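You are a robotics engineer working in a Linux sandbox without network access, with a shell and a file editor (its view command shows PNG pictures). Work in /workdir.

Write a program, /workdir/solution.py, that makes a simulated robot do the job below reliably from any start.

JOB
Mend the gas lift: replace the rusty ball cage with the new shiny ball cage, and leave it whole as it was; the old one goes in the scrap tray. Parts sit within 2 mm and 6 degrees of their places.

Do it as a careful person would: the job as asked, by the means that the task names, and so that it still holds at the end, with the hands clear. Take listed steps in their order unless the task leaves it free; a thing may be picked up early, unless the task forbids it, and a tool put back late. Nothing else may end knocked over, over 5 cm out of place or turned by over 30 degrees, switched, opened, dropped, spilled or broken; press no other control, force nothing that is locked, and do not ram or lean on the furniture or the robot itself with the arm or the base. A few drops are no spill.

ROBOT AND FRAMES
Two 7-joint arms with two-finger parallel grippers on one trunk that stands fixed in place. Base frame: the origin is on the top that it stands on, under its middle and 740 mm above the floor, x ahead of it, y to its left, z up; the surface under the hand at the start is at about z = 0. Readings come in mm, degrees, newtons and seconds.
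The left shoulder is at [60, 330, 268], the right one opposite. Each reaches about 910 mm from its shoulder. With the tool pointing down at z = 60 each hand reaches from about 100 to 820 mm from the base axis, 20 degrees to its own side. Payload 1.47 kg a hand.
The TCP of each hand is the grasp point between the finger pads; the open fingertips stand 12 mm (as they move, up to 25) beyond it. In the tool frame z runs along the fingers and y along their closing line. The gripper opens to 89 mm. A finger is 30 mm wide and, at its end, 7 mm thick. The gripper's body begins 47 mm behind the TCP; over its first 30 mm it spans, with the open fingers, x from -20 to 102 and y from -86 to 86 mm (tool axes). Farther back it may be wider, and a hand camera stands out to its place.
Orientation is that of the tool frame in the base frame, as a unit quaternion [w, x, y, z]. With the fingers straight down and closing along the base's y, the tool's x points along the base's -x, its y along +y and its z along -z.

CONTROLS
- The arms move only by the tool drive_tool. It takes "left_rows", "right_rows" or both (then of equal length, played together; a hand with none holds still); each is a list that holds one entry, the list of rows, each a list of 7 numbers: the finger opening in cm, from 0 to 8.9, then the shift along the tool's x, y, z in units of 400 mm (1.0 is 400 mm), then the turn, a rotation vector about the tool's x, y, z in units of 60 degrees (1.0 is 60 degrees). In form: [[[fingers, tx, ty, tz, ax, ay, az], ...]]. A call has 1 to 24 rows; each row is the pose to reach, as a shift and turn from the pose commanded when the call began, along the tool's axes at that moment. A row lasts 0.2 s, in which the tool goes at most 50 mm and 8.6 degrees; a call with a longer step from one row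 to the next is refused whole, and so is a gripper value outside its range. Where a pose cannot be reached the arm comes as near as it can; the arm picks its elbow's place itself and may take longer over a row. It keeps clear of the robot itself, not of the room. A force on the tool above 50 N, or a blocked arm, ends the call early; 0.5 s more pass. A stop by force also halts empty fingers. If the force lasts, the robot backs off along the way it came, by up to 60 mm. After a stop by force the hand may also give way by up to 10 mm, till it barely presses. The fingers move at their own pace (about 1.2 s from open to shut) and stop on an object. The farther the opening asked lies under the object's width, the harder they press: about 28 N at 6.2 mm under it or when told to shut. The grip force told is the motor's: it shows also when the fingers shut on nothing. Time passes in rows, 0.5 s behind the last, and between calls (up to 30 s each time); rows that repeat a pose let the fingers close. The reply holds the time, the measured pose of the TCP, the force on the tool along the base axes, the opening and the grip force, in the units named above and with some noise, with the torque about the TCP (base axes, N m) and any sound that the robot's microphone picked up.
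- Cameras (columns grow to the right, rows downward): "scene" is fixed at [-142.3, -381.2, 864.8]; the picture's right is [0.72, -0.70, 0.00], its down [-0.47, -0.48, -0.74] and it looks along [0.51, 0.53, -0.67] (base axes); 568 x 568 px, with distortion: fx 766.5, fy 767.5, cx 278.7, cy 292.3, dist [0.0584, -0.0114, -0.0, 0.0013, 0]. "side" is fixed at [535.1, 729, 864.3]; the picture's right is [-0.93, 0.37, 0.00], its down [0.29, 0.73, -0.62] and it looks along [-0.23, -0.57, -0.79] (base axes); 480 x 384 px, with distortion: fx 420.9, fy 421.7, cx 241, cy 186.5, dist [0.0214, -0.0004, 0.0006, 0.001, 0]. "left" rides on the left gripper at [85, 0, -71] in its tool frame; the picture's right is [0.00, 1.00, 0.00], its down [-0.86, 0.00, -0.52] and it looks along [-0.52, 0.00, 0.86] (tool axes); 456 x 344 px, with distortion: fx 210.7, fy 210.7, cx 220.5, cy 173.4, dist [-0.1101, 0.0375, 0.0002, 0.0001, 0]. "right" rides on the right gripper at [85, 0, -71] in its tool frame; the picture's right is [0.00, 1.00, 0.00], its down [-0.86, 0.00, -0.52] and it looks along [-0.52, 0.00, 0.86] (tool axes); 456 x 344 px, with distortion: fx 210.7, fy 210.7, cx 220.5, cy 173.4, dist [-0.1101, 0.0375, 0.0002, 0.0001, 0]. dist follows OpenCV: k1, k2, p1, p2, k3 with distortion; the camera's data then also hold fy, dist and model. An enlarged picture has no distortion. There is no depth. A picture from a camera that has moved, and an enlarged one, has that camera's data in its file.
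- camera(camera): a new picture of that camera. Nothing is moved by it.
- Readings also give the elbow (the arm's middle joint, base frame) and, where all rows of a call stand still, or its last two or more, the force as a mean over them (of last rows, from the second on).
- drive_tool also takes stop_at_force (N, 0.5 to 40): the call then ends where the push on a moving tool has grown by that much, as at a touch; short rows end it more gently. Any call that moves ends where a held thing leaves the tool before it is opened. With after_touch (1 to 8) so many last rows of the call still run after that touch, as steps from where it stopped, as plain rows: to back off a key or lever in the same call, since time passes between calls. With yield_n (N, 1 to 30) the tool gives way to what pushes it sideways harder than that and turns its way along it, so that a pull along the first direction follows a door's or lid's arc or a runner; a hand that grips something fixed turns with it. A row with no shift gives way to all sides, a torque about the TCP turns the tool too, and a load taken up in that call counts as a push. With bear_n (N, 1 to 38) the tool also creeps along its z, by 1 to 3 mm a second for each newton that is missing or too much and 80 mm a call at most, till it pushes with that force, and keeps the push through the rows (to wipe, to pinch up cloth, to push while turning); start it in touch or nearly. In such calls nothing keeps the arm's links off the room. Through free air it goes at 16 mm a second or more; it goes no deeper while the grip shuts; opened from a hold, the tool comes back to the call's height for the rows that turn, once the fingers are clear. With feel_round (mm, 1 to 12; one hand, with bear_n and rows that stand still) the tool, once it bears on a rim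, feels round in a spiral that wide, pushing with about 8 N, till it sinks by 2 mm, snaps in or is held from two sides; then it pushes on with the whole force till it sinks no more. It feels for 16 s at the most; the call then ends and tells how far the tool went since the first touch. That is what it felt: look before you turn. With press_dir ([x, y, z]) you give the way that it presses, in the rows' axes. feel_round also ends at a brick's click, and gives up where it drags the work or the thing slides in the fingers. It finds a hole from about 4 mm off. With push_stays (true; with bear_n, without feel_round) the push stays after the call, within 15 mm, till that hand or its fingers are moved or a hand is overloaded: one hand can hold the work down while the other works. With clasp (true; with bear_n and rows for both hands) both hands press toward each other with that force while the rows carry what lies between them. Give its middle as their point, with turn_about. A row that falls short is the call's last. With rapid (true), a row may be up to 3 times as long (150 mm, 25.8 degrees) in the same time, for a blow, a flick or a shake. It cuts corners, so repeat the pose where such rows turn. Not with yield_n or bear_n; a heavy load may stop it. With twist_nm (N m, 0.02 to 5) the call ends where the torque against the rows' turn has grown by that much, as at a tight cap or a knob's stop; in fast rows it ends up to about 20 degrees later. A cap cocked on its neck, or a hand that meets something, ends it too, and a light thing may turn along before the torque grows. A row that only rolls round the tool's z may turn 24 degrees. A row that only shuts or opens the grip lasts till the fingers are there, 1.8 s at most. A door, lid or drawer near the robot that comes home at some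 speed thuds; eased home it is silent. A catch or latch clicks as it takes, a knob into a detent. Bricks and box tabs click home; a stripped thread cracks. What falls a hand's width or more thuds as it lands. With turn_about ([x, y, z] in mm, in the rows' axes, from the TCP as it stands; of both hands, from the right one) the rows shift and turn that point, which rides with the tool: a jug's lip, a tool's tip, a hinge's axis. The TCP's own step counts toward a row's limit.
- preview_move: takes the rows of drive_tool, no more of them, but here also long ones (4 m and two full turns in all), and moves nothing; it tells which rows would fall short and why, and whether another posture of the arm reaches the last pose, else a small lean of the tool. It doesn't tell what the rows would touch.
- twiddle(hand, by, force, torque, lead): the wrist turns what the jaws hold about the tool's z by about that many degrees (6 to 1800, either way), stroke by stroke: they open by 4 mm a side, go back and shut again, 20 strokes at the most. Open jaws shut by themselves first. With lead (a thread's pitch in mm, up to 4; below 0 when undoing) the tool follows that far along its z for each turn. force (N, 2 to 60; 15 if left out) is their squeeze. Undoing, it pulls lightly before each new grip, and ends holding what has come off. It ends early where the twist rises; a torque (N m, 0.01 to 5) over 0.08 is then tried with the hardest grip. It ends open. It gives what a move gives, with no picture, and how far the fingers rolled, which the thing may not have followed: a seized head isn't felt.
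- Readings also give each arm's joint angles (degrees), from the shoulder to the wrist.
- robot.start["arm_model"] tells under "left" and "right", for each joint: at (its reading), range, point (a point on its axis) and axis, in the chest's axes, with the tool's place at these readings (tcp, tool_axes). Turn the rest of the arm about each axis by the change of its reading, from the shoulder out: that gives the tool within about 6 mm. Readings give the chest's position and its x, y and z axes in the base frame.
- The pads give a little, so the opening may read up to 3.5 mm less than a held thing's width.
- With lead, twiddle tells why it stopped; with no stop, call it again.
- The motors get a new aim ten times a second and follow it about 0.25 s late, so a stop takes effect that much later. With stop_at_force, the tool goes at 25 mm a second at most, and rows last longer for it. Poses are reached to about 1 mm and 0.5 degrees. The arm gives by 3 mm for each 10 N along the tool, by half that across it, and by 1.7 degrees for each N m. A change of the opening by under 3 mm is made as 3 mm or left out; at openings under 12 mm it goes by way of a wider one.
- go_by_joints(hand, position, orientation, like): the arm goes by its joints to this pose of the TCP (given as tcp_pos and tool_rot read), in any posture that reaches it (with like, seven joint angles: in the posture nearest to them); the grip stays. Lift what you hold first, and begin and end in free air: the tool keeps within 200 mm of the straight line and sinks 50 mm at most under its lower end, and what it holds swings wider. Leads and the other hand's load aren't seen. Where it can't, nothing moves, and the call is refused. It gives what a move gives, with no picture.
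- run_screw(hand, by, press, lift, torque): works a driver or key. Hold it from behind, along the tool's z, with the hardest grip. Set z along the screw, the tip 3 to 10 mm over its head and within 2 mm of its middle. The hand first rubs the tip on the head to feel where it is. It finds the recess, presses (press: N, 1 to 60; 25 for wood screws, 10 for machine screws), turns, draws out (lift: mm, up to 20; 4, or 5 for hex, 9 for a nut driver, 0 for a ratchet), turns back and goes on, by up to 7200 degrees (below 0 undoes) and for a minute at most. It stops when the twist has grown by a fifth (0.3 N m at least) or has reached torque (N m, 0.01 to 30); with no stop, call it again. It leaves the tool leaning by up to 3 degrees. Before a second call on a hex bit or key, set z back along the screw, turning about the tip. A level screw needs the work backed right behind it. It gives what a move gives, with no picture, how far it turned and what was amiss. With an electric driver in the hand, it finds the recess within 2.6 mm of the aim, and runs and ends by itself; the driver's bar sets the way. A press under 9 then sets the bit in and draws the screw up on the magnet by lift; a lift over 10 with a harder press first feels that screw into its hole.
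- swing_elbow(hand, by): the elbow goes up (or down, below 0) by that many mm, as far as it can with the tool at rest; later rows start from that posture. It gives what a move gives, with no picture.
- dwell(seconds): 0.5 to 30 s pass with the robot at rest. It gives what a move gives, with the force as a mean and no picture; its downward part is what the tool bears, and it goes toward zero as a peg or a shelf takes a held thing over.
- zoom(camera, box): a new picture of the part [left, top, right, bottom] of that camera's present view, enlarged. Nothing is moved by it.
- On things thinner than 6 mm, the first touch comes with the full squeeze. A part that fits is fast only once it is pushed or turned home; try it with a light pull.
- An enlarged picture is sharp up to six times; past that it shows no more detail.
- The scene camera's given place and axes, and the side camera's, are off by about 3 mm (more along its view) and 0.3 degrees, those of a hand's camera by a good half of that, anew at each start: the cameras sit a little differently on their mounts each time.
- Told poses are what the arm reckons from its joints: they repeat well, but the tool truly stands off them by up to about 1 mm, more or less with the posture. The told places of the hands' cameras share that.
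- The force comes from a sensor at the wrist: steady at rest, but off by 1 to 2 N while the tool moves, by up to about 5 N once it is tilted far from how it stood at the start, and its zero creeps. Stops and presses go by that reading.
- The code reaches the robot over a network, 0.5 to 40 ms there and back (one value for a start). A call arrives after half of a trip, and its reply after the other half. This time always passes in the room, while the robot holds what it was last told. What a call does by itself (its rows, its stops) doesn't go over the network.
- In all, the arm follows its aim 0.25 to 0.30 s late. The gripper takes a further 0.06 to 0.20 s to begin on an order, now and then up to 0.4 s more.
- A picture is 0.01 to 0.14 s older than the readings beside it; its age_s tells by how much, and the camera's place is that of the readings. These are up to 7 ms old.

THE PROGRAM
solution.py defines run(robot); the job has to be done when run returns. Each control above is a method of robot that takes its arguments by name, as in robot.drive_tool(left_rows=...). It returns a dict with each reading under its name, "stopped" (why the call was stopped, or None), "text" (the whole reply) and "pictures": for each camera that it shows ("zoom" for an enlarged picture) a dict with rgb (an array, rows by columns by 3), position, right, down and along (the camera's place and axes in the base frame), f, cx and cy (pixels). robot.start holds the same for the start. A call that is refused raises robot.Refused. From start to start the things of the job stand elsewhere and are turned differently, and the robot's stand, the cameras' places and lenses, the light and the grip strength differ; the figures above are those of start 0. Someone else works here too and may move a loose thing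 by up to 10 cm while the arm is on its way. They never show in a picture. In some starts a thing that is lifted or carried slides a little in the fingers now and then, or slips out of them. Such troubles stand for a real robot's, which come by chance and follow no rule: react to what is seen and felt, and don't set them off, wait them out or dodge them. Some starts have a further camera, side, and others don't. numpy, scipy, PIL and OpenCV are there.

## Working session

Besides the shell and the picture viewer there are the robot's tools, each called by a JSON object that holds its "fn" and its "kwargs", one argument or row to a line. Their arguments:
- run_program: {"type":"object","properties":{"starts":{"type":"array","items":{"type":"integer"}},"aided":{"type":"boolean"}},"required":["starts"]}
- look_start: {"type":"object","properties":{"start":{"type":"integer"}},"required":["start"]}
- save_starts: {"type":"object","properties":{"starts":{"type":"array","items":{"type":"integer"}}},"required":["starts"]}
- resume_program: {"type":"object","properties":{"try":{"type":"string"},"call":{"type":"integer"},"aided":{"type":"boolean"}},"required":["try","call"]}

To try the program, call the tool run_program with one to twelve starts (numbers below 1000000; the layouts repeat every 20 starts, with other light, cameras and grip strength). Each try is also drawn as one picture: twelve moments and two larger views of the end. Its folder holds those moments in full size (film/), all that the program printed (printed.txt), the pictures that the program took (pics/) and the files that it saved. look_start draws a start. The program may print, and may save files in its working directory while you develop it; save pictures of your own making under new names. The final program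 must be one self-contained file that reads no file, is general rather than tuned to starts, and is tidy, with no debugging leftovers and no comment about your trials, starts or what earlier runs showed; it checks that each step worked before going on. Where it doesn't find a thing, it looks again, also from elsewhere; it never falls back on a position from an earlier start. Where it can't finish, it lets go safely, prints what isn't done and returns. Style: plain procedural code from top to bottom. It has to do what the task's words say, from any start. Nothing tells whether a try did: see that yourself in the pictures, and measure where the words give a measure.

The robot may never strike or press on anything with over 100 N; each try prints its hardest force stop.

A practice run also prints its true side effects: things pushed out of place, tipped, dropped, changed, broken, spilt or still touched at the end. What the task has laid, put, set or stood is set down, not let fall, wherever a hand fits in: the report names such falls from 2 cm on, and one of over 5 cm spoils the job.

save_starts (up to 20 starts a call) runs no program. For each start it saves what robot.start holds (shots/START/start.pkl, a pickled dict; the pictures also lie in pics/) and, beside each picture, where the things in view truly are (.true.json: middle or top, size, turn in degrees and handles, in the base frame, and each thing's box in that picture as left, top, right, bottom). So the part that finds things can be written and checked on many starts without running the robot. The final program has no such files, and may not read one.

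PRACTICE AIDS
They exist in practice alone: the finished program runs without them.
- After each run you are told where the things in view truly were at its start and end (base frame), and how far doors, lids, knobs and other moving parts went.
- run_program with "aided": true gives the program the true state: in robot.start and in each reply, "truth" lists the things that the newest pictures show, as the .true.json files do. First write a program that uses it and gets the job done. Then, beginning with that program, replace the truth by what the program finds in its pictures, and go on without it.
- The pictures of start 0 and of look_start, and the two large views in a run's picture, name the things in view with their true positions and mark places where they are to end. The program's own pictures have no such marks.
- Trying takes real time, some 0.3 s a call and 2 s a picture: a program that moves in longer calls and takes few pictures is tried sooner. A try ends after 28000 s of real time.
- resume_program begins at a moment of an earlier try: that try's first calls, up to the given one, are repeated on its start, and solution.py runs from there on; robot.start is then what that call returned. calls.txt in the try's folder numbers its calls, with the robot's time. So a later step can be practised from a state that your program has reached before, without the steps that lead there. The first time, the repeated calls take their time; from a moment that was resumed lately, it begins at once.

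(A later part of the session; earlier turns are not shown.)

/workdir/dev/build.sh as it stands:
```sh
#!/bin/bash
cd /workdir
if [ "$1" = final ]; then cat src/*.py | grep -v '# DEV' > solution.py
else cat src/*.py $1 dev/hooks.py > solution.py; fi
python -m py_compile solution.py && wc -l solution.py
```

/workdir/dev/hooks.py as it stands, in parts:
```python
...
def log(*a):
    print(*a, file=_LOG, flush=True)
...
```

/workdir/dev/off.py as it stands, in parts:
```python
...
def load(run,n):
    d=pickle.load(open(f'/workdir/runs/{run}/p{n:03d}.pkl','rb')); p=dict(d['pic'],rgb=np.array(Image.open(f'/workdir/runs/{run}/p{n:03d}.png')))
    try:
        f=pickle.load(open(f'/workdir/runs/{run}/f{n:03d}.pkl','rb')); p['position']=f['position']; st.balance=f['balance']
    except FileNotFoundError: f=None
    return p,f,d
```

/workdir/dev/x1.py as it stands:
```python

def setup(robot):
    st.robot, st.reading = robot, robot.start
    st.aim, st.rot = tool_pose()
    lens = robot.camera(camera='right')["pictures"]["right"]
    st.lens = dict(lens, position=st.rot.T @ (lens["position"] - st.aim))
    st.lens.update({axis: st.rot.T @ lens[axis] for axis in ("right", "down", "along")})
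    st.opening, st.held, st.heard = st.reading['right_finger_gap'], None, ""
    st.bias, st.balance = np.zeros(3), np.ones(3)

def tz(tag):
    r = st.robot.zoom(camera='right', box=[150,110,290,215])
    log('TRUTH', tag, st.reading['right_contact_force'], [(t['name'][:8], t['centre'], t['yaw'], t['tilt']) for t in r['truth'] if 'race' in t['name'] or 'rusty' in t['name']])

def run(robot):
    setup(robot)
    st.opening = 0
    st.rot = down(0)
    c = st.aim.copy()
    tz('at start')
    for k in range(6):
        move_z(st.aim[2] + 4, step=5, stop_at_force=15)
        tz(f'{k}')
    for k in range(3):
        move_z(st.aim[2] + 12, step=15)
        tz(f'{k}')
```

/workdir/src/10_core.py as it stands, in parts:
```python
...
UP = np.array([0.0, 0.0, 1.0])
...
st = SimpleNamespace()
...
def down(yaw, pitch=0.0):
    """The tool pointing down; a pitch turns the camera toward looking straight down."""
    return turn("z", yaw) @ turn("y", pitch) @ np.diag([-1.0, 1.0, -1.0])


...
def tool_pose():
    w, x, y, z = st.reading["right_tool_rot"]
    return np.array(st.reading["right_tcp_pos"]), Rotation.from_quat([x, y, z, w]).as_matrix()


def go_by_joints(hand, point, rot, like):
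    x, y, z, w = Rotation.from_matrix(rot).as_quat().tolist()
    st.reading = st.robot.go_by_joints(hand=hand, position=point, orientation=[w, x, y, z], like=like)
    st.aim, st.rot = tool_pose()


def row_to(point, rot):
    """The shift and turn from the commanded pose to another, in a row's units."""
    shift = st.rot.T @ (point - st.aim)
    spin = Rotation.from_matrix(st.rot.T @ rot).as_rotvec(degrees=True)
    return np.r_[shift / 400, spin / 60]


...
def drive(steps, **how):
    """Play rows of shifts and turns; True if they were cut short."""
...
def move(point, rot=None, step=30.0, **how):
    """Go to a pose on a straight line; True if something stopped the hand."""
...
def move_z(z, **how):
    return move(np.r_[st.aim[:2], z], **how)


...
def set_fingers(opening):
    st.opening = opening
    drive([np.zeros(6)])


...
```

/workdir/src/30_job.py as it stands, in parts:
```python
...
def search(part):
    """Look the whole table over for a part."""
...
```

```bash
cd /workdir; python - <<'E'
s=open('dev/x1.py').read()
s=s[:s.index('def run')]+'''def run(robot):
    setup(robot)
    st.opening = 0
    st.rot = down(0)
    c = st.aim.copy()
    move_z(c[2] + 8, step=5, stop_at_force=15); tz('up8')
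    st.robot.dwell(seconds=30); tz('  waited 30')
    move(c + 8*UP, down(20)); move(c + 8*UP, down(0)); tz('  twisted')
    z = np.array([0,0,1,0,0,0])/400
    drive([-15*z, 0*z, -15*z, 0*z, 0*z]); tz('  jerked')
    for d in (1, 1.5, 2, 2.5):
        move(c + (0, d, 8)); tz(f'  sheared {d}'); move(c + (0, -d, 8)); tz(f'  sheared -{d}'); move(c + (0,0,8))
    for d in (1, 1.5, 2):
        move(c + (d, 0, 8)); tz(f'  sheared x {d}'); move(c + (-d, 0, 8)); tz(f'  sheared x -{d}'); move(c + (0,0,8))
'''
open('dev/x1.py','w').write(s)
E
dev/build.sh dev/x1.py
```

```text
974 solution.py
```

{"fn": "resume_program", "kwargs": {
  "try": "013_start9",
  "call": 111,
  "aided": true
}}

```text
start 9: the program ran to its end; ended at 177 s after 45 calls; force stops 0; side effects: gl cage old is still touched; picture: runs/018_start9/film.png
truly, at the start (base frame, mm): shiny ball cage middle [305.0, -130.0, 25.0], turned -90.0 degrees; lift tube middle [375.0, 0.0, 107.0], turned -90.0 degrees; end washer middle [375.0, 0.0, 171.0], turned -90.0 degrees; retaining cap middle [375.0, 0.0, 183.0], turned -90.0 degrees; scrap tray top [180.0, -41.0, 4.0], turned -23.0 degrees; leaflet middle [566.0, 82.0, 133.0], turned -95.0 degrees
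truly, at the end (base frame, mm): rubber buffer middle [375.0, 0.0, 145.0], turned -91.0 degrees; bearing race middle [375.0, 0.0, 156.0], turned -90.0 degrees; shiny ball cage middle [305.0, -130.0, 25.0], turned -90.0 degrees; bearing race middle [326.0, 100.0, 19.0], turned -89.0 degrees; lift tube middle [448.0, -170.0, 63.0], turned -90.0 degrees; end washer middle [448.0, -170.0, 127.0], turned -90.0 degrees; retaining cap middle [328.0, 100.0, 9.0], turned -90.0 degrees; rusty ball cage middle [374.0, 0.0, 168.0], turned -90.0 degrees; scrap tray top [180.0, -41.0, 4.0], turned -23.0 degrees; leaflet middle [566.0, 82.0, 133.0], turned -95.0 degrees; scrap tray middle [180.0, -41.0, 13.0], turned -23.0 degrees
```

```bash
cd /workdir; grep TRUTH runs/018_start9/log.txt | cut -c1-220
```

```text
TRUTH up8 [-0.2, 0.1, -0.4] [('bearing ', [375.0, 0.0, 164.0], -90.0, 0), ('bearing ', [326.0, 100.0, 19.0], -89.0, 0), ('rusty ba', [375.0, 0.0, 168.0], -90.0, 0)]
TRUTH   waited 30 [-0.2, 0.1, -0.4] [('bearing ', [375.0, 0.0, 164.0], -90.0, 0), ('bearing ', [326.0, 100.0, 19.0], -89.0, 0), ('rusty ba', [375.0, 0.0, 168.0], -90.0, 0)]
TRUTH   twisted [0.1, 0.0, 0.1] [('bearing ', [375.0, 0.0, 163.0], -90.0, 8), ('bearing ', [326.0, 100.0, 19.0], -89.0, 0), ('rusty ba', [375.0, 0.0, 169.0], -90.0, 0)]
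TRUTH   jerked [0.0, 0.0, 0.3] [('bearing ', [375.0, 0.0, 156.0], -90.0, 0), ('bearing ', [326.0, 100.0, 19.0], -89.0, 0), ('rusty ba', [375.0, 0.0, 169.0], -90.0, 0)]
TRUTH   sheared 1 [-0.3, -2.7, 0.5] [('bearing ', [375.0, 0.0, 156.0], -90.0, 0), ('bearing ', [326.0, 100.0, 19.0], -89.0, 0), ('rusty ba', [375.0, 0.0, 169.0], -90.0, 0)]
TRUTH   sheared -1 [0.0, 0.7, 0.3] [('bearing ', [375.0, 0.0, 156.0], -90.0, 0), ('bearing ', [326.0, 100.0, 19.0], -89.0, 0), ('rusty ba', [375.0, -1.0, 169.0], -90.0, 0)]
TRUTH   sheared 1.5 [0.1, -3.1, 0.5] [('bearing ', [375.0, 0.0, 156.0], -90.0, 0), ('bearing ', [326.0, 100.0, 19.0], -89.0, 0), ('rusty ba', [375.0, 0.0, 168.0], -90.0, 0)]
TRUTH   sheared -1.5 [-0.1, 0.9, 0.2] [('bearing ', [375.0, 0.0, 156.0], -90.0, 0), ('bearing ', [326.0, 100.0, 19.0], -89.0, 0), ('rusty ba', [375.0, -1.0, 168.0], -90.0, 0)]
TRUTH   sheared 2 [-0.6, -3.1, -0.5] [('bearing ', [375.0, 0.0, 156.0], -90.0, 0), ('bearing ', [326.0, 100.0, 19.0], -89.0, 0), ('rusty ba', [375.0, 0.0, 168.0], -90.0, 0)]
TRUTH   sheared -2 [1.5, 3.1, -0.7] [('bearing ', [375.0, 0.0, 156.0], -90.0, 0), ('bearing ', [326.0, 100.0, 19.0], -89.0, 0), ('rusty ba', [375.0, -1.0, 169.0], -90.0, 0)]
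TRUTH   sheared 2.5 [0.1, -4.2, 0.9] [('bearing ', [375.0, 0.0, 156.0], -90.0, 0), ('bearing ', [326.0, 100.0, 19.0], -89.0, 0), ('rusty ba', [375.0, 1.0, 168.0], -90.0, 0)]
TRUTH   sheared -2.5 [0.7, 3.3, 0.0] [('bearing ', [375.0, 0.0, 156.0], -90.0, 0), ('bearing ', [326.0, 100.0, 19.0], -89.0, 0), ('rusty ba', [375.0, -1.0, 169.0], -90.0, 0)]
TRUTH   sheared x 1 [-0.6, 0.5, 0.1] [('bearing ', [375.0, 0.0, 156.0], -90.0, 0), ('bearing ', [326.0, 100.0, 19.0], -89.0, 0), ('rusty ba', [376.0, 0.0, 168.0], -90.0, 0)]
TRUTH   sheared x -1 [1.2, 0.0, -0.2] [('bearing ', [375.0, 0.0, 156.0], -90.0, 0), ('bearing ', [326.0, 100.0, 19.0], -89.0, 0), ('rusty ba', [374.0, 0.0, 168.0], -90.0, 0)]
TRUTH   sheared x 1.5 [-2.7, -0.8, 0.0] [('bearing ', [375.0, 0.0, 156.0], -90.0, 0), ('bearing ', [326.0, 100.0, 19.0], -89.0, 0), ('rusty ba', [375.0, 0.0, 169.0], -90.0, 0)]
TRUTH   sheared x -1.5 [2.7, 0.2, -0.2] [('bearing ', [375.0, 0.0, 156.0], -90.0, 0), ('bearing ', [326.0, 100.0, 19.0], -89.0, 0), ('rusty ba', [374.0, 0.0, 169.0], -90.0, 0)]
TRUTH   sheared x 2 [-3.4, -1.1, 0.9] [('bearing ', [375.0, 0.0, 156.0], -90.0, 0), ('bearing ', [326.0, 100.0, 19.0], -89.0, 0), ('rusty ba', [376.0, 0.0, 168.0], -90.0, 0)]
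TRUTH   sheared x -2 [3.5, 0.4, -0.5] [('bearing ', [375.0, 0.0, 156.0], -90.0, 0), ('bearing ', [326.0, 100.0, 19.0], -89.0, 0), ('rusty ba', [374.0, 0.0, 168.0], -90.0, 0)]
```

```bash
cd /workdir; python - <<'E'
s=open('dev/x1.py').read()
s=s[:s.index('def run')]+'''def run(robot):
    setup(robot)
    st.opening = 0
    st.rot = down(0)
    c = st.aim.copy()
    move_z(c[2] + 8, step=5, stop_at_force=15); tz('up8')
    z = np.array([0,0,1,0,0,0])/400
    for d in (1.5, 2.5):
        drive([np.array([x, y, 0, 0, 0, 0]) * d / 400 for x, y in ((1,0),(1,0),(0,1),(-1,0),(-1,0),(0,-1),(0,0))]); tz(f'  stirred {d}')
    drive([-15*z, 0*z, -15*z, 0*z, 0*z]); tz('  jerked')
    move(c + 8*UP, down(20)); move(c + 8*UP, down(0)); tz('  twisted')
'''
open('dev/x1.py','w').write(s)
E
dev/build.sh dev/x1.py
```

```text
971 solution.py
```

{"fn": "resume_program", "kwargs": {
  "try": "013_start9",
  "call": 111,
  "aided": true
}}

```text
start 9: the program ran to its end; ended at 129 s after 12 calls; force stops 0; side effects: gl cage old is still touched; picture: runs/019_start9/film.png
truly, at the start (base frame, mm): shiny ball cage middle [305.0, -130.0, 25.0], turned -90.0 degrees; lift tube middle [375.0, 0.0, 107.0], turned -90.0 degrees; end washer middle [375.0, 0.0, 171.0], turned -90.0 degrees; retaining cap middle [375.0, 0.0, 183.0], turned -90.0 degrees; scrap tray top [180.0, -41.0, 4.0], turned -23.0 degrees; leaflet middle [566.0, 82.0, 133.0], turned -95.0 degrees
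truly, at the end (base frame, mm): rubber buffer middle [375.0, 0.0, 145.0], turned -91.0 degrees; bearing race middle [375.0, 0.0, 164.0], turned -90.0 degrees; shiny ball cage middle [305.0, -130.0, 25.0], turned -90.0 degrees; bearing race middle [326.0, 100.0, 19.0], turned -89.0 degrees; lift tube middle [448.0, -170.0, 63.0], turned -90.0 degrees; end washer middle [448.0, -170.0, 127.0], turned -90.0 degrees; retaining cap middle [328.0, 100.0, 9.0], turned -90.0 degrees; rusty ball cage middle [375.0, 0.0, 168.0], turned -90.0 degrees; scrap tray top [180.0, -41.0, 4.0], turned -23.0 degrees; leaflet middle [566.0, 82.0, 133.0], turned -95.0 degrees; scrap tray middle [180.0, -41.0, 13.0], turned -23.0 degrees
```

{"fn": "resume_program", "kwargs": {
  "try": "013_start3",
  "call": 110,
  "aided": true
}}

```text
start 3: the program ran to its end; ended at 127 s after 12 calls; force stops 0; side effects: gl cage old is still touched; picture: runs/020_start3/film.png
truly, at the start (base frame, mm): shiny ball cage middle [305.0, -130.0, 25.0], turned -90.0 degrees; lift tube middle [375.0, 0.0, 107.0], turned -90.0 degrees; end washer middle [375.0, 0.0, 171.0], turned -90.0 degrees; retaining cap middle [375.0, 0.0, 183.0], turned -90.0 degrees; scrap tray top [345.0, -252.0, 4.0], turned -85.0 degrees; scrap tray middle [345.0, -252.0, 13.0], turned -85.0 degrees; leaflet middle [627.0, 5.0, 133.0], turned -75.0 degrees
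truly, at the end (base frame, mm): rubber buffer middle [375.0, 0.0, 145.0], turned -90.0 degrees; bearing race middle [375.0, 0.0, 164.0], turned -90.0 degrees; shiny ball cage middle [305.0, -130.0, 25.0], turned -90.0 degrees; bearing race middle [276.0, -20.0, 19.0], turned -90.0 degrees; lift tube middle [317.0, 109.0, 63.0], turned -90.0 degrees; end washer middle [317.0, 109.0, 127.0], turned -90.0 degrees; retaining cap middle [276.0, -20.0, 9.0], turned -90.0 degrees; rusty ball cage middle [375.0, 0.0, 168.0], turned -90.0 degrees; scrap tray top [345.0, -252.0, 4.0], turned -85.0 degrees; leaflet middle [627.0, 5.0, 133.0], turned -75.0 degrees; scrap tray middle [345.0, -252.0, 13.0], turned -85.0 degrees
```

{"fn": "resume_program", "kwargs": {
  "try": "013_start11",
  "call": 112,
  "aided": true
}}

```text
start 11: the program ran to its end; ended at 136 s after 12 calls; force stops 0; side effects: gl cage old is still touched; picture: runs/021_start11/film.png
truly, at the start (base frame, mm): shiny ball cage middle [255.0, -30.0, 25.0], turned -90.0 degrees; lift tube middle [325.0, 100.0, 107.0], turned -90.0 degrees; end washer middle [325.0, 100.0, 171.0], turned -90.0 degrees; retaining cap middle [325.0, 100.0, 183.0], turned -90.0 degrees; scrap tray top [300.0, -143.0, 4.0], turned -94.0 degrees; scrap tray middle [300.0, -143.0, 13.0], turned -94.0 degrees; leaflet middle [610.0, 30.0, 133.0], turned -93.0 degrees
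truly, at the end (base frame, mm): rubber buffer middle [325.0, 100.0, 145.0], turned -91.0 degrees; bearing race middle [325.0, 100.0, 164.0], turned -90.0 degrees; shiny ball cage middle [255.0, -30.0, 25.0], turned -90.0 degrees; bearing race middle [217.0, 99.0, 19.0], turned -90.0 degrees; lift tube middle [268.0, 209.0, 63.0], turned -83.0 degrees; end washer middle [268.0, 209.0, 127.0], turned -83.0 degrees; retaining cap middle [217.0, 99.0, 9.0], turned -75.0 degrees; rusty ball cage middle [325.0, 100.0, 168.0], turned -90.0 degrees; scrap tray top [300.0, -143.0, 4.0], turned -94.0 degrees; leaflet middle [610.0, 30.0, 133.0], turned -93.0 degrees; scrap tray middle [300.0, -143.0, 13.0], turned -94.0 degrees
```

```bash
cd /workdir; grep TRUTH runs/019_start9/log.txt runs/020_start3/log.txt runs/021_start11/log.txt -h | cut -c1-220
```

```text
TRUTH up8 [-0.2, 0.2, -0.3] [('bearing ', [375.0, 0.0, 164.0], -90.0, 0), ('bearing ', [326.0, 100.0, 19.0], -89.0, 0), ('rusty ba', [375.0, 0.0, 168.0], -90.0, 0)]
TRUTH   stirred 1.5 [-0.1, -0.2, -0.2] [('bearing ', [375.0, 0.0, 164.0], -90.0, 0), ('bearing ', [326.0, 100.0, 19.0], -89.0, 0), ('rusty ba', [375.0, 0.0, 169.0], -90.0, 0)]
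TRUTH   stirred 2.5 [-0.3, -0.5, -0.1] [('bearing ', [375.0, 0.0, 165.0], -90.0, 0), ('bearing ', [326.0, 100.0, 19.0], -89.0, 0), ('rusty ba', [375.0, 0.0, 169.0], -90.0, 0)]
TRUTH   jerked [-0.1, 0.0, -0.3] [('bearing ', [375.0, 0.0, 165.0], -90.0, 0), ('bearing ', [326.0, 100.0, 19.0], -89.0, 0), ('rusty ba', [375.0, 0.0, 169.0], -90.0, 0)]
TRUTH   twisted [-0.4, 0.0, 0.0] [('bearing ', [375.0, 0.0, 164.0], -90.0, 0), ('bearing ', [326.0, 100.0, 19.0], -89.0, 0), ('rusty ba', [375.0, 0.0, 168.0], -90.0, 0)]
TRUTH up8 [0.5, 0.0, -0.5] [('bearing ', [375.0, 0.0, 165.0], -90.0, 1), ('bearing ', [276.0, -20.0, 19.0], -90.0, 0), ('rusty ba', [375.0, 0.0, 169.0], -90.0, 1)]
TRUTH   stirred 1.5 [0.4, -0.2, -0.3] [('bearing ', [375.0, 0.0, 165.0], -90.0, 1), ('bearing ', [276.0, -20.0, 19.0], -90.0, 0), ('rusty ba', [375.0, 0.0, 169.0], -90.0, 1)]
TRUTH   stirred 2.5 [0.5, -0.8, -0.2] [('bearing ', [375.0, 0.0, 165.0], -90.0, 1), ('bearing ', [276.0, -20.0, 19.0], -90.0, 0), ('rusty ba', [375.0, 0.0, 169.0], -90.0, 1)]
TRUTH   jerked [0.1, 0.0, -0.4] [('bearing ', [375.0, 0.0, 165.0], -90.0, 1), ('bearing ', [276.0, -20.0, 19.0], -90.0, 0), ('rusty ba', [375.0, 0.0, 169.0], -90.0, 1)]
TRUTH   twisted [0.3, 0.2, -0.6] [('bearing ', [375.0, 0.0, 164.0], -90.0, 1), ('bearing ', [276.0, -20.0, 19.0], -90.0, 0), ('rusty ba', [375.0, 0.0, 168.0], -90.0, 1)]
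TRUTH up8 [-0.5, 0.6, -0.1] [('bearing ', [325.0, 100.0, 164.0], -90.0, 0), ('bearing ', [217.0, 99.0, 19.0], -90.0, 0), ('rusty ba', [325.0, 100.0, 168.0], -90.0, 0)]
TRUTH   stirred 1.5 [-1.1, 1.1, -0.2] [('bearing ', [325.0, 100.0, 164.0], -90.0, 0), ('bearing ', [217.0, 99.0, 19.0], -90.0, 0), ('rusty ba', [325.0, 100.0, 169.0], -90.0, 0)]
TRUTH   stirred 2.5 [-0.6, 0.8, 0.2] [('bearing ', [325.0, 100.0, 165.0], -90.0, 0), ('bearing ', [217.0, 99.0, 19.0], -90.0, 0), ('rusty ba', [325.0, 100.0, 169.0], -90.0, 0)]
TRUTH   jerked [-0.2, 0.6, 0.1] [('bearing ', [325.0, 100.0, 164.0], -90.0, 0), ('bearing ', [217.0, 99.0, 19.0], -90.0, 0), ('rusty ba', [325.0, 99.0, 169.0], -90.0, 0)]
TRUTH   twisted [-0.2, 0.1, -0.1] [('bearing ', [325.0, 100.0, 164.0], -90.0, 0), ('bearing ', [217.0, 99.0, 19.0], -90.0, 0), ('rusty ba', [325.0, 100.0, 168.0], -90.0, 0)]
```

```bash
cd /workdir; python - <<'E'
s=open('dev/x1.py').read()
s=s[:s.index('def run')]+'''def run(robot):
    setup(robot)
    st.opening = 0
    c = st.aim.copy()
    for k in range(12):
        set_fingers(33)
        if k >= 4 and k % 2 == 0: robot.dwell(seconds=20)
        set_fingers(0)
        g = tool_pose()[0]
        move_z(c[2] + 6, step=5); tz(f'{k} {g} up6')
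        move(c, step=2)
'''
open('dev/x1.py','w').write(s)
E
dev/build.sh dev/x1.py
```

```text
971 solution.py
```

{"fn": "resume_program", "kwargs": {
  "try": "013_start9",
  "call": 111,
  "aided": true
}}

```text
start 9: the program ran to its end; ended at 261 s after 65 calls; force stops 0; side effects: gl cage old is still touched; picture: runs/022_start9/film.png
truly, at the start (base frame, mm): shiny ball cage middle [305.0, -130.0, 25.0], turned -90.0 degrees; lift tube middle [375.0, 0.0, 107.0], turned -90.0 degrees; end washer middle [375.0, 0.0, 171.0], turned -90.0 degrees; retaining cap middle [375.0, 0.0, 183.0], turned -90.0 degrees; scrap tray top [180.0, -41.0, 4.0], turned -23.0 degrees; leaflet middle [566.0, 82.0, 133.0], turned -95.0 degrees
truly, at the end (base frame, mm): rubber buffer middle [375.0, 0.0, 145.0], turned -90.0 degrees; bearing race middle [375.0, 0.0, 156.0], turned -90.0 degrees; shiny ball cage middle [305.0, -130.0, 25.0], turned -90.0 degrees; bearing race middle [326.0, 100.0, 19.0], turned -89.0 degrees; lift tube middle [448.0, -170.0, 63.0], turned -90.0 degrees; end washer middle [448.0, -170.0, 127.0], turned -90.0 degrees; retaining cap middle [328.0, 100.0, 9.0], turned -90.0 degrees; rusty ball cage middle [375.0, 0.0, 160.0], turned -90.0 degrees; scrap tray top [180.0, -41.0, 4.0], turned -23.0 degrees; leaflet middle [566.0, 82.0, 133.0], turned -95.0 degrees; scrap tray middle [180.0, -41.0, 13.0], turned -23.0 degrees
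```

{"fn": "resume_program", "kwargs": {
  "try": "013_start3",
  "call": 110,
  "aided": true
}}

```text
start 3: the program ran to its end; ended at 261 s after 65 calls; force stops 0; side effects: gl cage old is still touched; picture: runs/023_start3/film.png
truly, at the start (base frame, mm): shiny ball cage middle [305.0, -130.0, 25.0], turned -90.0 degrees; lift tube middle [375.0, 0.0, 107.0], turned -90.0 degrees; end washer middle [375.0, 0.0, 171.0], turned -90.0 degrees; retaining cap middle [375.0, 0.0, 183.0], turned -90.0 degrees; scrap tray top [345.0, -252.0, 4.0], turned -85.0 degrees; scrap tray middle [345.0, -252.0, 13.0], turned -85.0 degrees; leaflet middle [627.0, 5.0, 133.0], turned -75.0 degrees
truly, at the end (base frame, mm): rubber buffer middle [375.0, 0.0, 145.0], turned -91.0 degrees; bearing race middle [375.0, 0.0, 156.0], turned -91.0 degrees; shiny ball cage middle [305.0, -130.0, 25.0], turned -90.0 degrees; bearing race middle [276.0, -20.0, 19.0], turned -90.0 degrees; lift tube middle [317.0, 109.0, 63.0], turned -90.0 degrees; end washer middle [317.0, 109.0, 127.0], turned -90.0 degrees; retaining cap middle [276.0, -20.0, 9.0], turned -90.0 degrees; rusty ball cage middle [375.0, 0.0, 161.0], turned -93.0 degrees; scrap tray top [345.0, -252.0, 4.0], turned -85.0 degrees; leaflet middle [627.0, 5.0, 133.0], turned -75.0 degrees; scrap tray middle [345.0, -252.0, 13.0], turned -85.0 degrees
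```

```bash
cd /workdir; grep TRUTH runs/022_start9/log.txt runs/023_start3/log.txt -h | sed "s/('bearing ', \[[0-9., -]*19.0\], [-0-9.]*, 0), //" | cut -c1-220
```

```text
TRUTH 0 [376.4   0.  183.5] up6 [-0.2, 0.1, -0.3] [('bearing ', [375.0, 0.0, 156.0], -90.0, 0), ('rusty ba', [375.0, 0.0, 167.0], -90.0, 0)]
TRUTH 1 [376.5   0.3 183.9] up6 [-0.2, -0.1, -0.1] [('bearing ', [375.0, 0.0, 156.0], -90.0, 0), ('rusty ba', [375.0, 0.0, 167.0], -90.0, 0)]
TRUTH 2 [376.6  -0.1 183.7] up6 [-0.1, 0.1, 0.1] [('bearing ', [375.0, 0.0, 156.0], -90.0, 0), ('rusty ba', [375.0, 0.0, 167.0], -90.0, 0)]
TRUTH 3 [376.6   0.2 184.1] up6 [-0.2, 0.0, 0.0] [('bearing ', [375.0, 0.0, 156.0], -90.0, 0), ('rusty ba', [375.0, 0.0, 166.0], -90.0, 0)]
TRUTH 4 [376.5   0.4 184.1] up6 [-0.1, -0.1, 0.3] [('bearing ', [375.0, 0.0, 156.0], -90.0, 0), ('rusty ba', [375.0, 0.0, 167.0], -90.0, 0)]
TRUTH 5 [376.6   0.3 184. ] up6 [0.1, 0.0, 0.1] [('bearing ', [375.0, 0.0, 156.0], -90.0, 0), ('rusty ba', [375.0, 0.0, 166.0], -90.0, 0)]
TRUTH 6 [376.5   0.2 184.1] up6 [0.0, 0.4, 0.1] [('bearing ', [375.0, 0.0, 156.0], -90.0, 0), ('rusty ba', [375.0, 0.0, 167.0], -90.0, 0)]
TRUTH 7 [376.1  -0.1 183.7] up6 [-0.4, 0.0, -0.1] [('bearing ', [375.0, 0.0, 156.0], -90.0, 0), ('rusty ba', [374.0, 0.0, 167.0], -90.0, 0)]
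TRUTH 8 [376.2  -0.  184.2] up6 [0.3, 0.0, 0.2] [('bearing ', [375.0, 0.0, 156.0], -90.0, 0), ('rusty ba', [374.0, 0.0, 166.0], -90.0, 0)]
TRUTH 9 [376.5   0.3 183.7] up6 [-0.1, 0.3, 0.3] [('bearing ', [375.0, 0.0, 156.0], -90.0, 0), ('rusty ba', [375.0, 0.0, 167.0], -90.0, 0)]
TRUTH 10 [376.3   0.4 184. ] up6 [0.3, 0.2, 0.1] [('bearing ', [375.0, 0.0, 156.0], -90.0, 0), ('rusty ba', [375.0, 0.0, 166.0], -90.0, 0)]
TRUTH 11 [376.4   0.5 184.1] up6 [0.6, 0.4, 0.1] [('bearing ', [375.0, 0.0, 156.0], -90.0, 0), ('rusty ba', [375.0, 0.0, 167.0], -90.0, 0)]
TRUTH 0 [376.7   1.2 185.5] up6 [0.3, 0.0, -0.7] [('bearing ', [375.0, 0.0, 163.0], -90.0, 1), ('rusty ba', [375.0, 0.0, 167.0], -90.0, 1)]
TRUTH 1 [377.1   1.2 185.8] up6 [0.0, -0.1, -0.5] [('bearing ', [375.0, 0.0, 156.0], -91.0, 0), ('rusty ba', [375.0, 0.0, 166.0], -92.0, 0)]
TRUTH 2 [376.6   0.9 186. ] up6 [0.1, -0.4, -0.4] [('bearing ', [375.0, 0.0, 156.0], -91.0, 0), ('rusty ba', [375.0, 0.0, 166.0], -92.0, 0)]
TRUTH 3 [376.7   1.2 185.9] up6 [0.2, 0.0, -0.3] [('bearing ', [375.0, 0.0, 156.0], -91.0, 0), ('rusty ba', [375.0, 0.0, 166.0], -92.0, 0)]
TRUTH 4 [376.8   1.2 186.3] up6 [-0.2, -0.1, -0.4] [('bearing ', [375.0, 0.0, 156.0], -91.0, 0), ('rusty ba', [375.0, 0.0, 166.0], -92.0, 0)]
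TRUTH 5 [376.7   1.  186.3] up6 [0.3, -0.1, -0.3] [('bearing ', [375.0, 0.0, 156.0], -91.0, 0), ('rusty ba', [375.0, 0.0, 166.0], -92.0, 0)]
TRUTH 6 [376.6   0.9 185.9] up6 [0.4, -0.1, -0.3] [('bearing ', [375.0, 0.0, 156.0], -91.0, 0), ('rusty ba', [375.0, 0.0, 167.0], -92.0, 0)]
TRUTH 7 [377.    1.3 185.5] up6 [0.4, 0.3, -0.6] [('bearing ', [375.0, 0.0, 156.0], -91.0, 0), ('rusty ba', [375.0, 0.0, 167.0], -93.0, 0)]
TRUTH 8 [376.6   0.8 186.4] up6 [0.0, -0.1, -0.1] [('bearing ', [375.0, 0.0, 156.0], -91.0, 0), ('rusty ba', [375.0, 0.0, 166.0], -93.0, 0)]
TRUTH 9 [376.7   0.9 186.2] up6 [0.4, 0.1, 0.0] [('bearing ', [375.0, 0.0, 156.0], -91.0, 0), ('rusty ba', [375.0, 0.0, 167.0], -93.0, 0)]
TRUTH 10 [376.6   0.7 186. ] up6 [-0.3, -0.6, -0.3] [('bearing ', [375.0, 0.0, 156.0], -91.0, 0), ('rusty ba', [375.0, 0.0, 167.0], -93.0, 0)]
TRUTH 11 [376.9   1.  185.7] up6 [0.2, 0.1, -0.2] [('bearing ', [375.0, 0.0, 156.0], -91.0, 0), ('rusty ba', [375.0, 0.0, 166.0], -93.0, 0)]
```

```bash
cd /workdir
python - <<'E'
s=open('dev/x1.py').read()
s=s[:s.index('def run')]+'''def run(robot):
    setup(robot)
    import re
    log(robot.start['left_joint angles'])
    go_by_joints("left", [400, 480, 430], down(60), [-15, -15, -5, 100, 0, 95, -140])
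    go_by_joints("right", [300, -100, 370], down(0, 25), [35, -15, 0, 105, 0, 110, -145])
    move(np.array([260., 130, 330]), down(0))
    for j1 in (20, 48, 75, 100):
        go_by_joints("left", [400, 480, 430], down(60), [j1, -15, -24 - j1, 100, 0, 95, -140])
        log('J', st.reading['left_joint angles'], st.reading['left_elbow'])
        for yaw in (-15, 0, 15, 30):
            out = []
            for z in (160, 200, 250, 340):
                t = robot.preview_move(right_rows=[[[4.0, *row_to(np.array([175 - 30, 200 + 34, z]), down(yaw)).tolist()]]])['text']
                m = re.search('short by ([0-9.]+)', t)
                out.append(45 - float(m.group(1)) if m else 45)
            log('ROOM', j1, yaw, out)
'''
open('dev/x1.py','w').write(s)
E
dev/build.sh dev/x1.py
```

```text
977 solution.py
```

{"fn": "run_program", "kwargs": {
  "starts": [15],
  "aided": true
}}

```text
start 15: the program ran to its end; ended at 14 s after 72 calls; force stops 0; side effects: none; picture: runs/024_start15/film.png
truly, at the start (base frame, mm): shiny ball cage middle [105.0, 70.0, 25.0], turned -90.0 degrees; lift tube middle [175.0, 200.0, 107.0], turned -90.0 degrees; end washer middle [175.0, 200.0, 171.0], turned -90.0 degrees; retaining cap middle [175.0, 200.0, 183.0], turned -90.0 degrees; scrap tray top [137.0, -79.0, 4.0], turned -80.0 degrees; leaflet middle [435.0, 214.0, 133.0], turned -83.0 degrees
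truly, at the end (base frame, mm): shiny ball cage middle [105.0, 70.0, 25.0], turned -90.0 degrees; lift tube middle [175.0, 200.0, 107.0], turned -90.0 degrees; end washer middle [175.0, 200.0, 171.0], turned -90.0 degrees; retaining cap middle [175.0, 200.0, 183.0], turned -90.0 degrees; scrap tray top [137.0, -79.0, 4.0], turned -80.0 degrees; leaflet middle [435.0, 214.0, 133.0], turned -83.0 degrees; scrap tray middle [137.0, -79.0, 13.0], turned -80.0 degrees
```

```bash
cd /workdir; grep -v preview runs/024_start15/log.txt | cut -c1-220
```

```text
#1   pic p001 setup
[58.3, -47.3, -19.1, 111.9, -15.1, 113.1, -140.9]
#2 [2.3] go_by_joints l p=[400.1, 480.5, 430.2] ypr=[60.1  0.2 -0.1] F=[-0.7, -0.2, -0.6] g=88.8/0.0 J=[ -14  -17   -8  101   -2   96 -142]
#3 [3.5] go_by_joints r p=[300.4, -100.8, 370.2] ypr=[-0.  24.7  0.3] F=[-0.2, -0.3, -0.1] g=88.8/0.0 J=[  40  -11   -6  105   13  106 -144]
#4 [5.9] drive r p=[258.4, 130.8, 328.3] ypr=[-0.   0.3 -0.5] F=[0.1, 0.2, -0.2] g=88.8/0.1 J=[  53    5   14   94   -1   81 -112]
#5 [7.3] go_by_joints l p=[399.8, 480.1, 429.7] ypr=[60.   0.  -0.3] F=[-0.1, 0.2, 0.2] g=88.8/0.1 J=[  20  -22  -33  101  -12   97 -132]
J [20.1, -21.9, -32.6, 101.1, -11.6, 97.3, -132.1] [5.9, 380.2, 555.9]
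ROOM 20 -15 [-18.0, 1.0, 11.0, 39.0]
ROOM 20 0 [-13.0, 4.0, 25.0, 45]
ROOM 20 15 [8.0, 22.0, 38.0, 45]
ROOM 20 30 [28.0, 22.0, 41.0, 45]
#22 [9.4] go_by_joints l p=[400.0, 479.8, 429.7] ypr=[60.   0.2 -0. ] F=[-0.2, -0.1, 0.0] g=88.8/0.1 J=[  58  -38  -50   99  -29  106 -114]
J [57.7, -38.4, -49.9, 99.1, -29.4, 105.7, -113.9] [11.0, 483.0, 519.0]
ROOM 48 -15 [9.0, 25.0, 45, 45]
ROOM 48 0 [45, 45, 45, 45]
ROOM 48 15 [24.0, 22.0, 38.0, 45]
ROOM 48 30 [2.0, 11.0, 33.0, 45]
#39 [10.7] go_by_joints l p=[399.8, 479.7, 429.9] ypr=[60.1  0.2 -0. ] F=[-0.3, -0.1, 0.0] g=88.8/0.0 J=[  58  -38  -50   99  -29  106 -114]
J [57.5, -38.3, -49.8, 99.1, -29.4, 105.7, -113.9] [10.9, 482.1, 519.1]
ROOM 75 -15 [9.0, 25.0, 45, 45]
ROOM 75 0 [45, 45, 45, 45]
ROOM 75 15 [24.0, 22.0, 38.0, 45]
ROOM 75 30 [2.0, 11.0, 33.0, 45]
#56 [13.6] go_by_joints l p=[400.0, 480.1, 430.9] ypr=[60.  0.  0.] F=[-0.3, 0.1, 0.0] g=88.8/0.0 J=[  89   30 -134  100   21  101 -165]
J [89.2, 29.5, -134.4, 99.8, 21.0, 101.1, -165.0] [99.0, 217.9, 541.0]
ROOM 100 -15 [-35.0, -70.0, -55.0, -45.0]
ROOM 100 0 [-33.0, -70.0, -55.0, -45.0]
ROOM 100 15 [-33.0, -70.0, -55.0, -47.0]
ROOM 100 30 [-33.0, -70.0, -55.0, -47.0]
```

```bash
cd /workdir; python - <<'E'
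import pickle,numpy as np
for i in range(20):
    d=pickle.load(open(f'shots/{i}/start.pkl','rb'))
    print(i,d['left_joint angles'],d['left_elbow'],d['left_tcp_pos'], d['right_elbow'])
E
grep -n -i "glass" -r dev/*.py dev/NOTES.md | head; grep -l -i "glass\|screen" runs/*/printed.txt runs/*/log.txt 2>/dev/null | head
```

```text
0 [68.0, -33.0, -27.0, 114.8, -14.4, 95.1, -136.3] [37.1, 450.8, 539.0] [347.4, 181.4, 397.4] [47.1, -362.1, 564.1]
1 [62.0, -24.3, -22.5, 106.3, -9.1, 96.3, -139.7] [42.0, 406.9, 555.1] [360.6, 152.3, 421.6] [51.3, -347.1, 565.0]
2 [47.2, -13.4, -9.1, 98.8, -2.1, 94.4, -141.8] [54.1, 348.0, 564.9] [379.7, 96.0, 421.9] [10.1, -465.1, 529.0]
3 [44.1, -9.2, -5.7, 89.6, -0.9, 99.6, -141.8] [66.8, 330.9, 565.9] [382.6, 83.3, 452.1] [15.8, -473.2, 525.0]
4 [39.4, -15.0, 7.9, 104.6, 2.1, 90.2, -133.0] [36.1, 341.0, 565.2] [318.7, 32.7, 396.4] [70.1, -249.1, 554.1]
5 [30.9, -4.3, 7.6, 80.2, 0.6, 104.1, -141.4] [82.1, 309.0, 563.9] [386.0, 65.2, 475.2] [6.9, -481.8, 518.1]
6 [45.9, -11.6, -8.6, 90.4, -1.8, 101.1, -142.8] [59.8, 341.0, 565.1] [377.8, 103.1, 460.4] [31.9, -468.1, 530.0]
7 [29.1, -13.5, 4.5, 93.9, 1.1, 99.6, -146.4] [43.0, 335.0, 564.9] [375.5, 111.5, 452.1] [51.0, -381.0, 560.9]
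8 [25.0, 1.2, 7.5, 83.4, -0.2, 95.4, -147.6] [110.0, 298.8, 560.0] [455.7, 79.1, 422.1] [2.0, -487.1, 514.1]
9 [63.2, -23.0, -23.3, 111.1, -8.9, 90.2, -138.5] [47.0, 402.0, 556.9] [368.0, 133.6, 387.4] [34.1, -461.9, 534.0]
10 [-40.4, -35.1, 11.1, 109.9, 6.6, 104.5, 150.6] [-29.9, 241.0, 536.8] [312.6, 424.4, 451.3] [82.1, -298.0, 563.0]
11 [60.0, -27.9, -21.5, 109.0, -9.9, 97.0, -140.5] [29.9, 421.1, 549.9] [351.7, 171.9, 420.9] [50.0, -363.9, 563.9]
12 [62.5, -27.3, -23.4, 112.7, -10.4, 92.7, -138.8] [36.0, 420.7, 550.0] [357.6, 159.3, 395.6] [49.9, -427.1, 548.8]
13 [51.8, -25.4, -16.1, 103.9, -6.9, 100.6, -144.1] [21.9, 401.8, 554.1] [350.0, 175.7, 446.1] [51.8, -378.0, 562.0]
14 [43.5, -16.7, -6.6, 110.4, -1.9, 86.2, -142.8] [39.1, 358.1, 563.9] [377.3, 104.0, 371.4] [54.1, -420.1, 551.8]
15 [58.3, -47.3, -19.1, 111.9, -15.1, 113.1, -140.9] [-21.1, 492.8, 503.0] [273.1, 281.6, 459.5] [108.1, -281.9, 557.9]
16 [57.0, -40.4, -20.6, 118.7, -13.4, 99.6, -141.2] [-7.0, 467.9, 522.9] [316.5, 230.7, 407.6] [85.1, -308.0, 563.9]
17 [33.8, -6.3, 3.6, 82.5, 0.4, 103.9, -142.5] [75.0, 316.3, 564.9] [383.5, 78.2, 475.4] [33.2, -526.0, 490.0]
18 [51.1, -14.7, -12.2, 105.8, -3.1, 88.6, -140.6] [53.1, 356.2, 564.0] [380.6, 92.8, 386.7] [28.8, -472.0, 528.1]
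19 [-54.0, -24.4, 23.1, 112.6, 9.3, 90.0, 147.1] [31.0, 254.9, 555.0] [390.2, 471.4, 385.0] [86.8, -291.9, 562.2]
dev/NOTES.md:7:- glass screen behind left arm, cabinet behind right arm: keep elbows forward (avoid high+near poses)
```

```bash
cd /workdir; cat > dev/tr.py <<'E'
import pickle,sys,glob,re,numpy as np
run=sys.argv[1]; keys=sys.argv[2].split(',')
log=open(f'/workdir/runs/{run}/log.txt').read()
prev={}
for f in sorted(glob.glob(f'/workdir/runs/{run}/p[0-9]*.pkl')):
    d=pickle.load(open(f,'rb')); n=f[-8:-4]
    m=re.search(r'(#\d+) +pic '+n+' (.*)',log)
    for t in d['truth'] or []:
        if any(k in t['name'] for k in keys) and 'centre' in t:
            s=(t['centre'],t['yaw'],t.get('tilt'))
            if prev.get(t['name'])!=s: print(n,m.group(1),t['name'],*s,m.group(2).replace('mend>','').replace('bring>',''))
            prev[t['name']]=s
E
for s in 8 11 1 7; do echo == $s; python dev/tr.py 013_start$s tube,washer; done
```

```text
== 8
p001 #5 lift tube [375.0, 0.0, 107.0] -90.0 0 explore>surveys
p001 #5 end washer [375.0, 0.0, 171.0] -90.0 0 explore>surveys
p012 #68 lift tube [319.0, 109.0, 83.0] -97.0 0 park>set_down>check_hold
p012 #68 end washer [319.0, 109.0, 147.0] -97.0 0 park>set_down>check_hold
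p013 #76 lift tube [319.0, 109.0, 63.0] -97.0 0 lies_at>inspect
p013 #76 end washer [319.0, 109.0, 127.0] -98.0 0 lies_at>inspect
p032 #190 lift tube [375.0, 0.0, 262.0] -97.0 0 thread>check_hold
p032 #190 end washer [375.0, 0.0, 326.0] -97.0 0 thread>check_hold
p034 #201 lift tube [375.0, 0.0, 107.0] -97.0 0 lies_at>inspect
p034 #201 end washer [375.0, 0.0, 171.0] -97.0 0 lies_at>inspect
== 11
p001 #5 lift tube [325.0, 100.0, 107.0] -90.0 0 explore>surveys
p001 #5 end washer [325.0, 100.0, 171.0] -90.0 0 explore>surveys
p012 #69 lift tube [268.0, 209.0, 83.0] -83.0 0 park>set_down>check_hold
p012 #69 end washer [268.0, 209.0, 147.0] -83.0 0 park>set_down>check_hold
p013 #77 lift tube [268.0, 209.0, 63.0] -83.0 0 lies_at>inspect
p013 #77 end washer [268.0, 209.0, 127.0] -83.0 0 lies_at>inspect
p035 #215 lift tube [325.0, 100.0, 261.0] -83.0 0 thread>check_hold
p035 #215 end washer [325.0, 100.0, 325.0] -83.0 0 thread>check_hold
p037 #224 lift tube [325.0, 100.0, 107.0] -83.0 0 lies_at>inspect
p037 #224 end washer [325.0, 100.0, 171.0] -83.0 0 lies_at>inspect
== 1
p001 #5 lift tube [375.0, 100.0, 107.0] -90.0 0 explore>surveys
p001 #5 end washer [375.0, 100.0, 171.0] -90.0 0 explore>surveys
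p012 #67 lift tube [321.0, 209.0, 88.0] -90.0 0 park>set_down>check_hold
p012 #67 end washer [321.0, 209.0, 152.0] -90.0 0 park>set_down>check_hold
p013 #75 lift tube [321.0, 210.0, 63.0] -90.0 0 lies_at>inspect
p013 #75 end washer [321.0, 210.0, 127.0] -90.0 0 lies_at>inspect
p032 #198 lift tube [374.0, 99.0, 262.0] -90.0 0 thread>check_hold
p032 #198 end washer [377.0, 105.0, 326.0] -82.0 0 thread>check_hold
p034 #205 lift tube [420.0, -10.0, 86.0] -90.0 0 thread>check_tube>park>set_down>check_hold
p034 #205 end washer [423.0, -5.0, 150.0] -82.0 0 thread>check_tube>park>set_down>check_hold
p035 #213 lift tube [421.0, -11.0, 63.0] -90.0 0 thread>check_tube>locate>inspect
p035 #213 end washer [423.0, -6.0, 127.0] -82.0 0 thread>check_tube>locate>inspect
p038 #231 end washer [272.0, 99.0, 66.0] -80.0 0 thread>check_tube>park_on_cap>inspect
p039 #234 end washer [272.0, 100.0, 44.0] -80.0 0 thread>check_tube>park_on_cap>set_down>check_hold
p040 #242 end washer [271.0, 99.0, 19.0] -80.0 0 thread>check_tube>lies_at>inspect
p042 #261 lift tube [374.0, 100.0, 261.0] -89.0 0 thread>check_hold
p044 #272 lift tube [375.0, 100.0, 107.0] -89.0 0 lies_at>inspect
p046 #286 end washer [375.0, 100.0, 200.0] -80.0 0 thread>check_hold
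p047 #308 lift tube [375.0, 100.0, 107.0] -90.0 0 thread>park>set_down>check_hold
p047 #308 end washer [392.0, -20.0, 27.0] -77.0 0 thread>park>set_down>check_hold
p048 #318 end washer [391.0, -20.0, 2.0] -77.0 0 locate>inspect
p049 #329 end washer [375.0, 100.0, 200.0] -76.0 0 thread>check_hold
p050 #336 end washer [375.0, 100.0, 171.0] -76.0 0 lies_at>inspect
== 7
p001 #5 lift tube [375.0, 50.0, 107.0] -90.0 0 explore>surveys
p001 #5 end washer [375.0, 50.0, 171.0] -90.0 0 explore>surveys
p012 #67 lift tube [331.0, 160.0, 86.0] -90.0 0 park>set_down>check_hold
p012 #67 end washer [333.0, 164.0, 150.0] -84.0 0 park>set_down>check_hold
p013 #75 lift tube [331.0, 159.0, 63.0] -90.0 0 lies_at>inspect
p013 #75 end washer [333.0, 163.0, 127.0] -84.0 0 lies_at>inspect
p032 #189 lift tube [375.0, 50.0, 262.0] -90.0 0 thread>check_hold
p032 #189 end washer [377.0, 54.0, 326.0] -84.0 0 thread>check_hold
p034 #196 lift tube [330.0, 160.0, 84.0] -91.0 0 thread>check_tube>park>set_down>check_hold
p034 #196 end washer [333.0, 163.0, 148.0] -85.0 0 thread>check_tube>park>set_down>check_hold
p035 #204 lift tube [330.0, 160.0, 63.0] -91.0 0 thread>check_tube>locate>inspect
p035 #204 end washer [332.0, 164.0, 127.0] -85.0 0 thread>check_tube>locate>inspect
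p038 #221 end washer [270.0, 30.0, 66.0] -85.0 0 thread>check_tube>park_on_cap>inspect
p039 #224 end washer [270.0, 32.0, 44.0] -85.0 0 thread>check_tube>park_on_cap>set_down>check_hold
p040 #232 end washer [271.0, 31.0, 19.0] -85.0 0 thread>check_tube>lies_at>inspect
p042 #247 lift tube [375.0, 48.0, 261.0] -91.0 0 thread>check_hold
p044 #258 lift tube [375.0, 51.0, 107.0] -91.0 0 lies_at>inspect
p046 #272 end washer [375.0, 49.0, 201.0] -71.0 0 thread>check_hold
p047 #295 lift tube [375.0, 50.0, 107.0] -93.0 0 thread>park>set_down>check_hold
p047 #295 end washer [470.0, -10.0, 26.0] -73.0 0 thread>park>set_down>check_hold
p048 #305 end washer [471.0, -10.0, 2.0] -74.0 0 locate>inspect
p049 #316 end washer [376.0, 50.0, 201.0] -75.0 0 thread>check_hold
p050 #326 end washer [375.0, 50.0, 171.0] -75.0 0 lies_at>inspect
```

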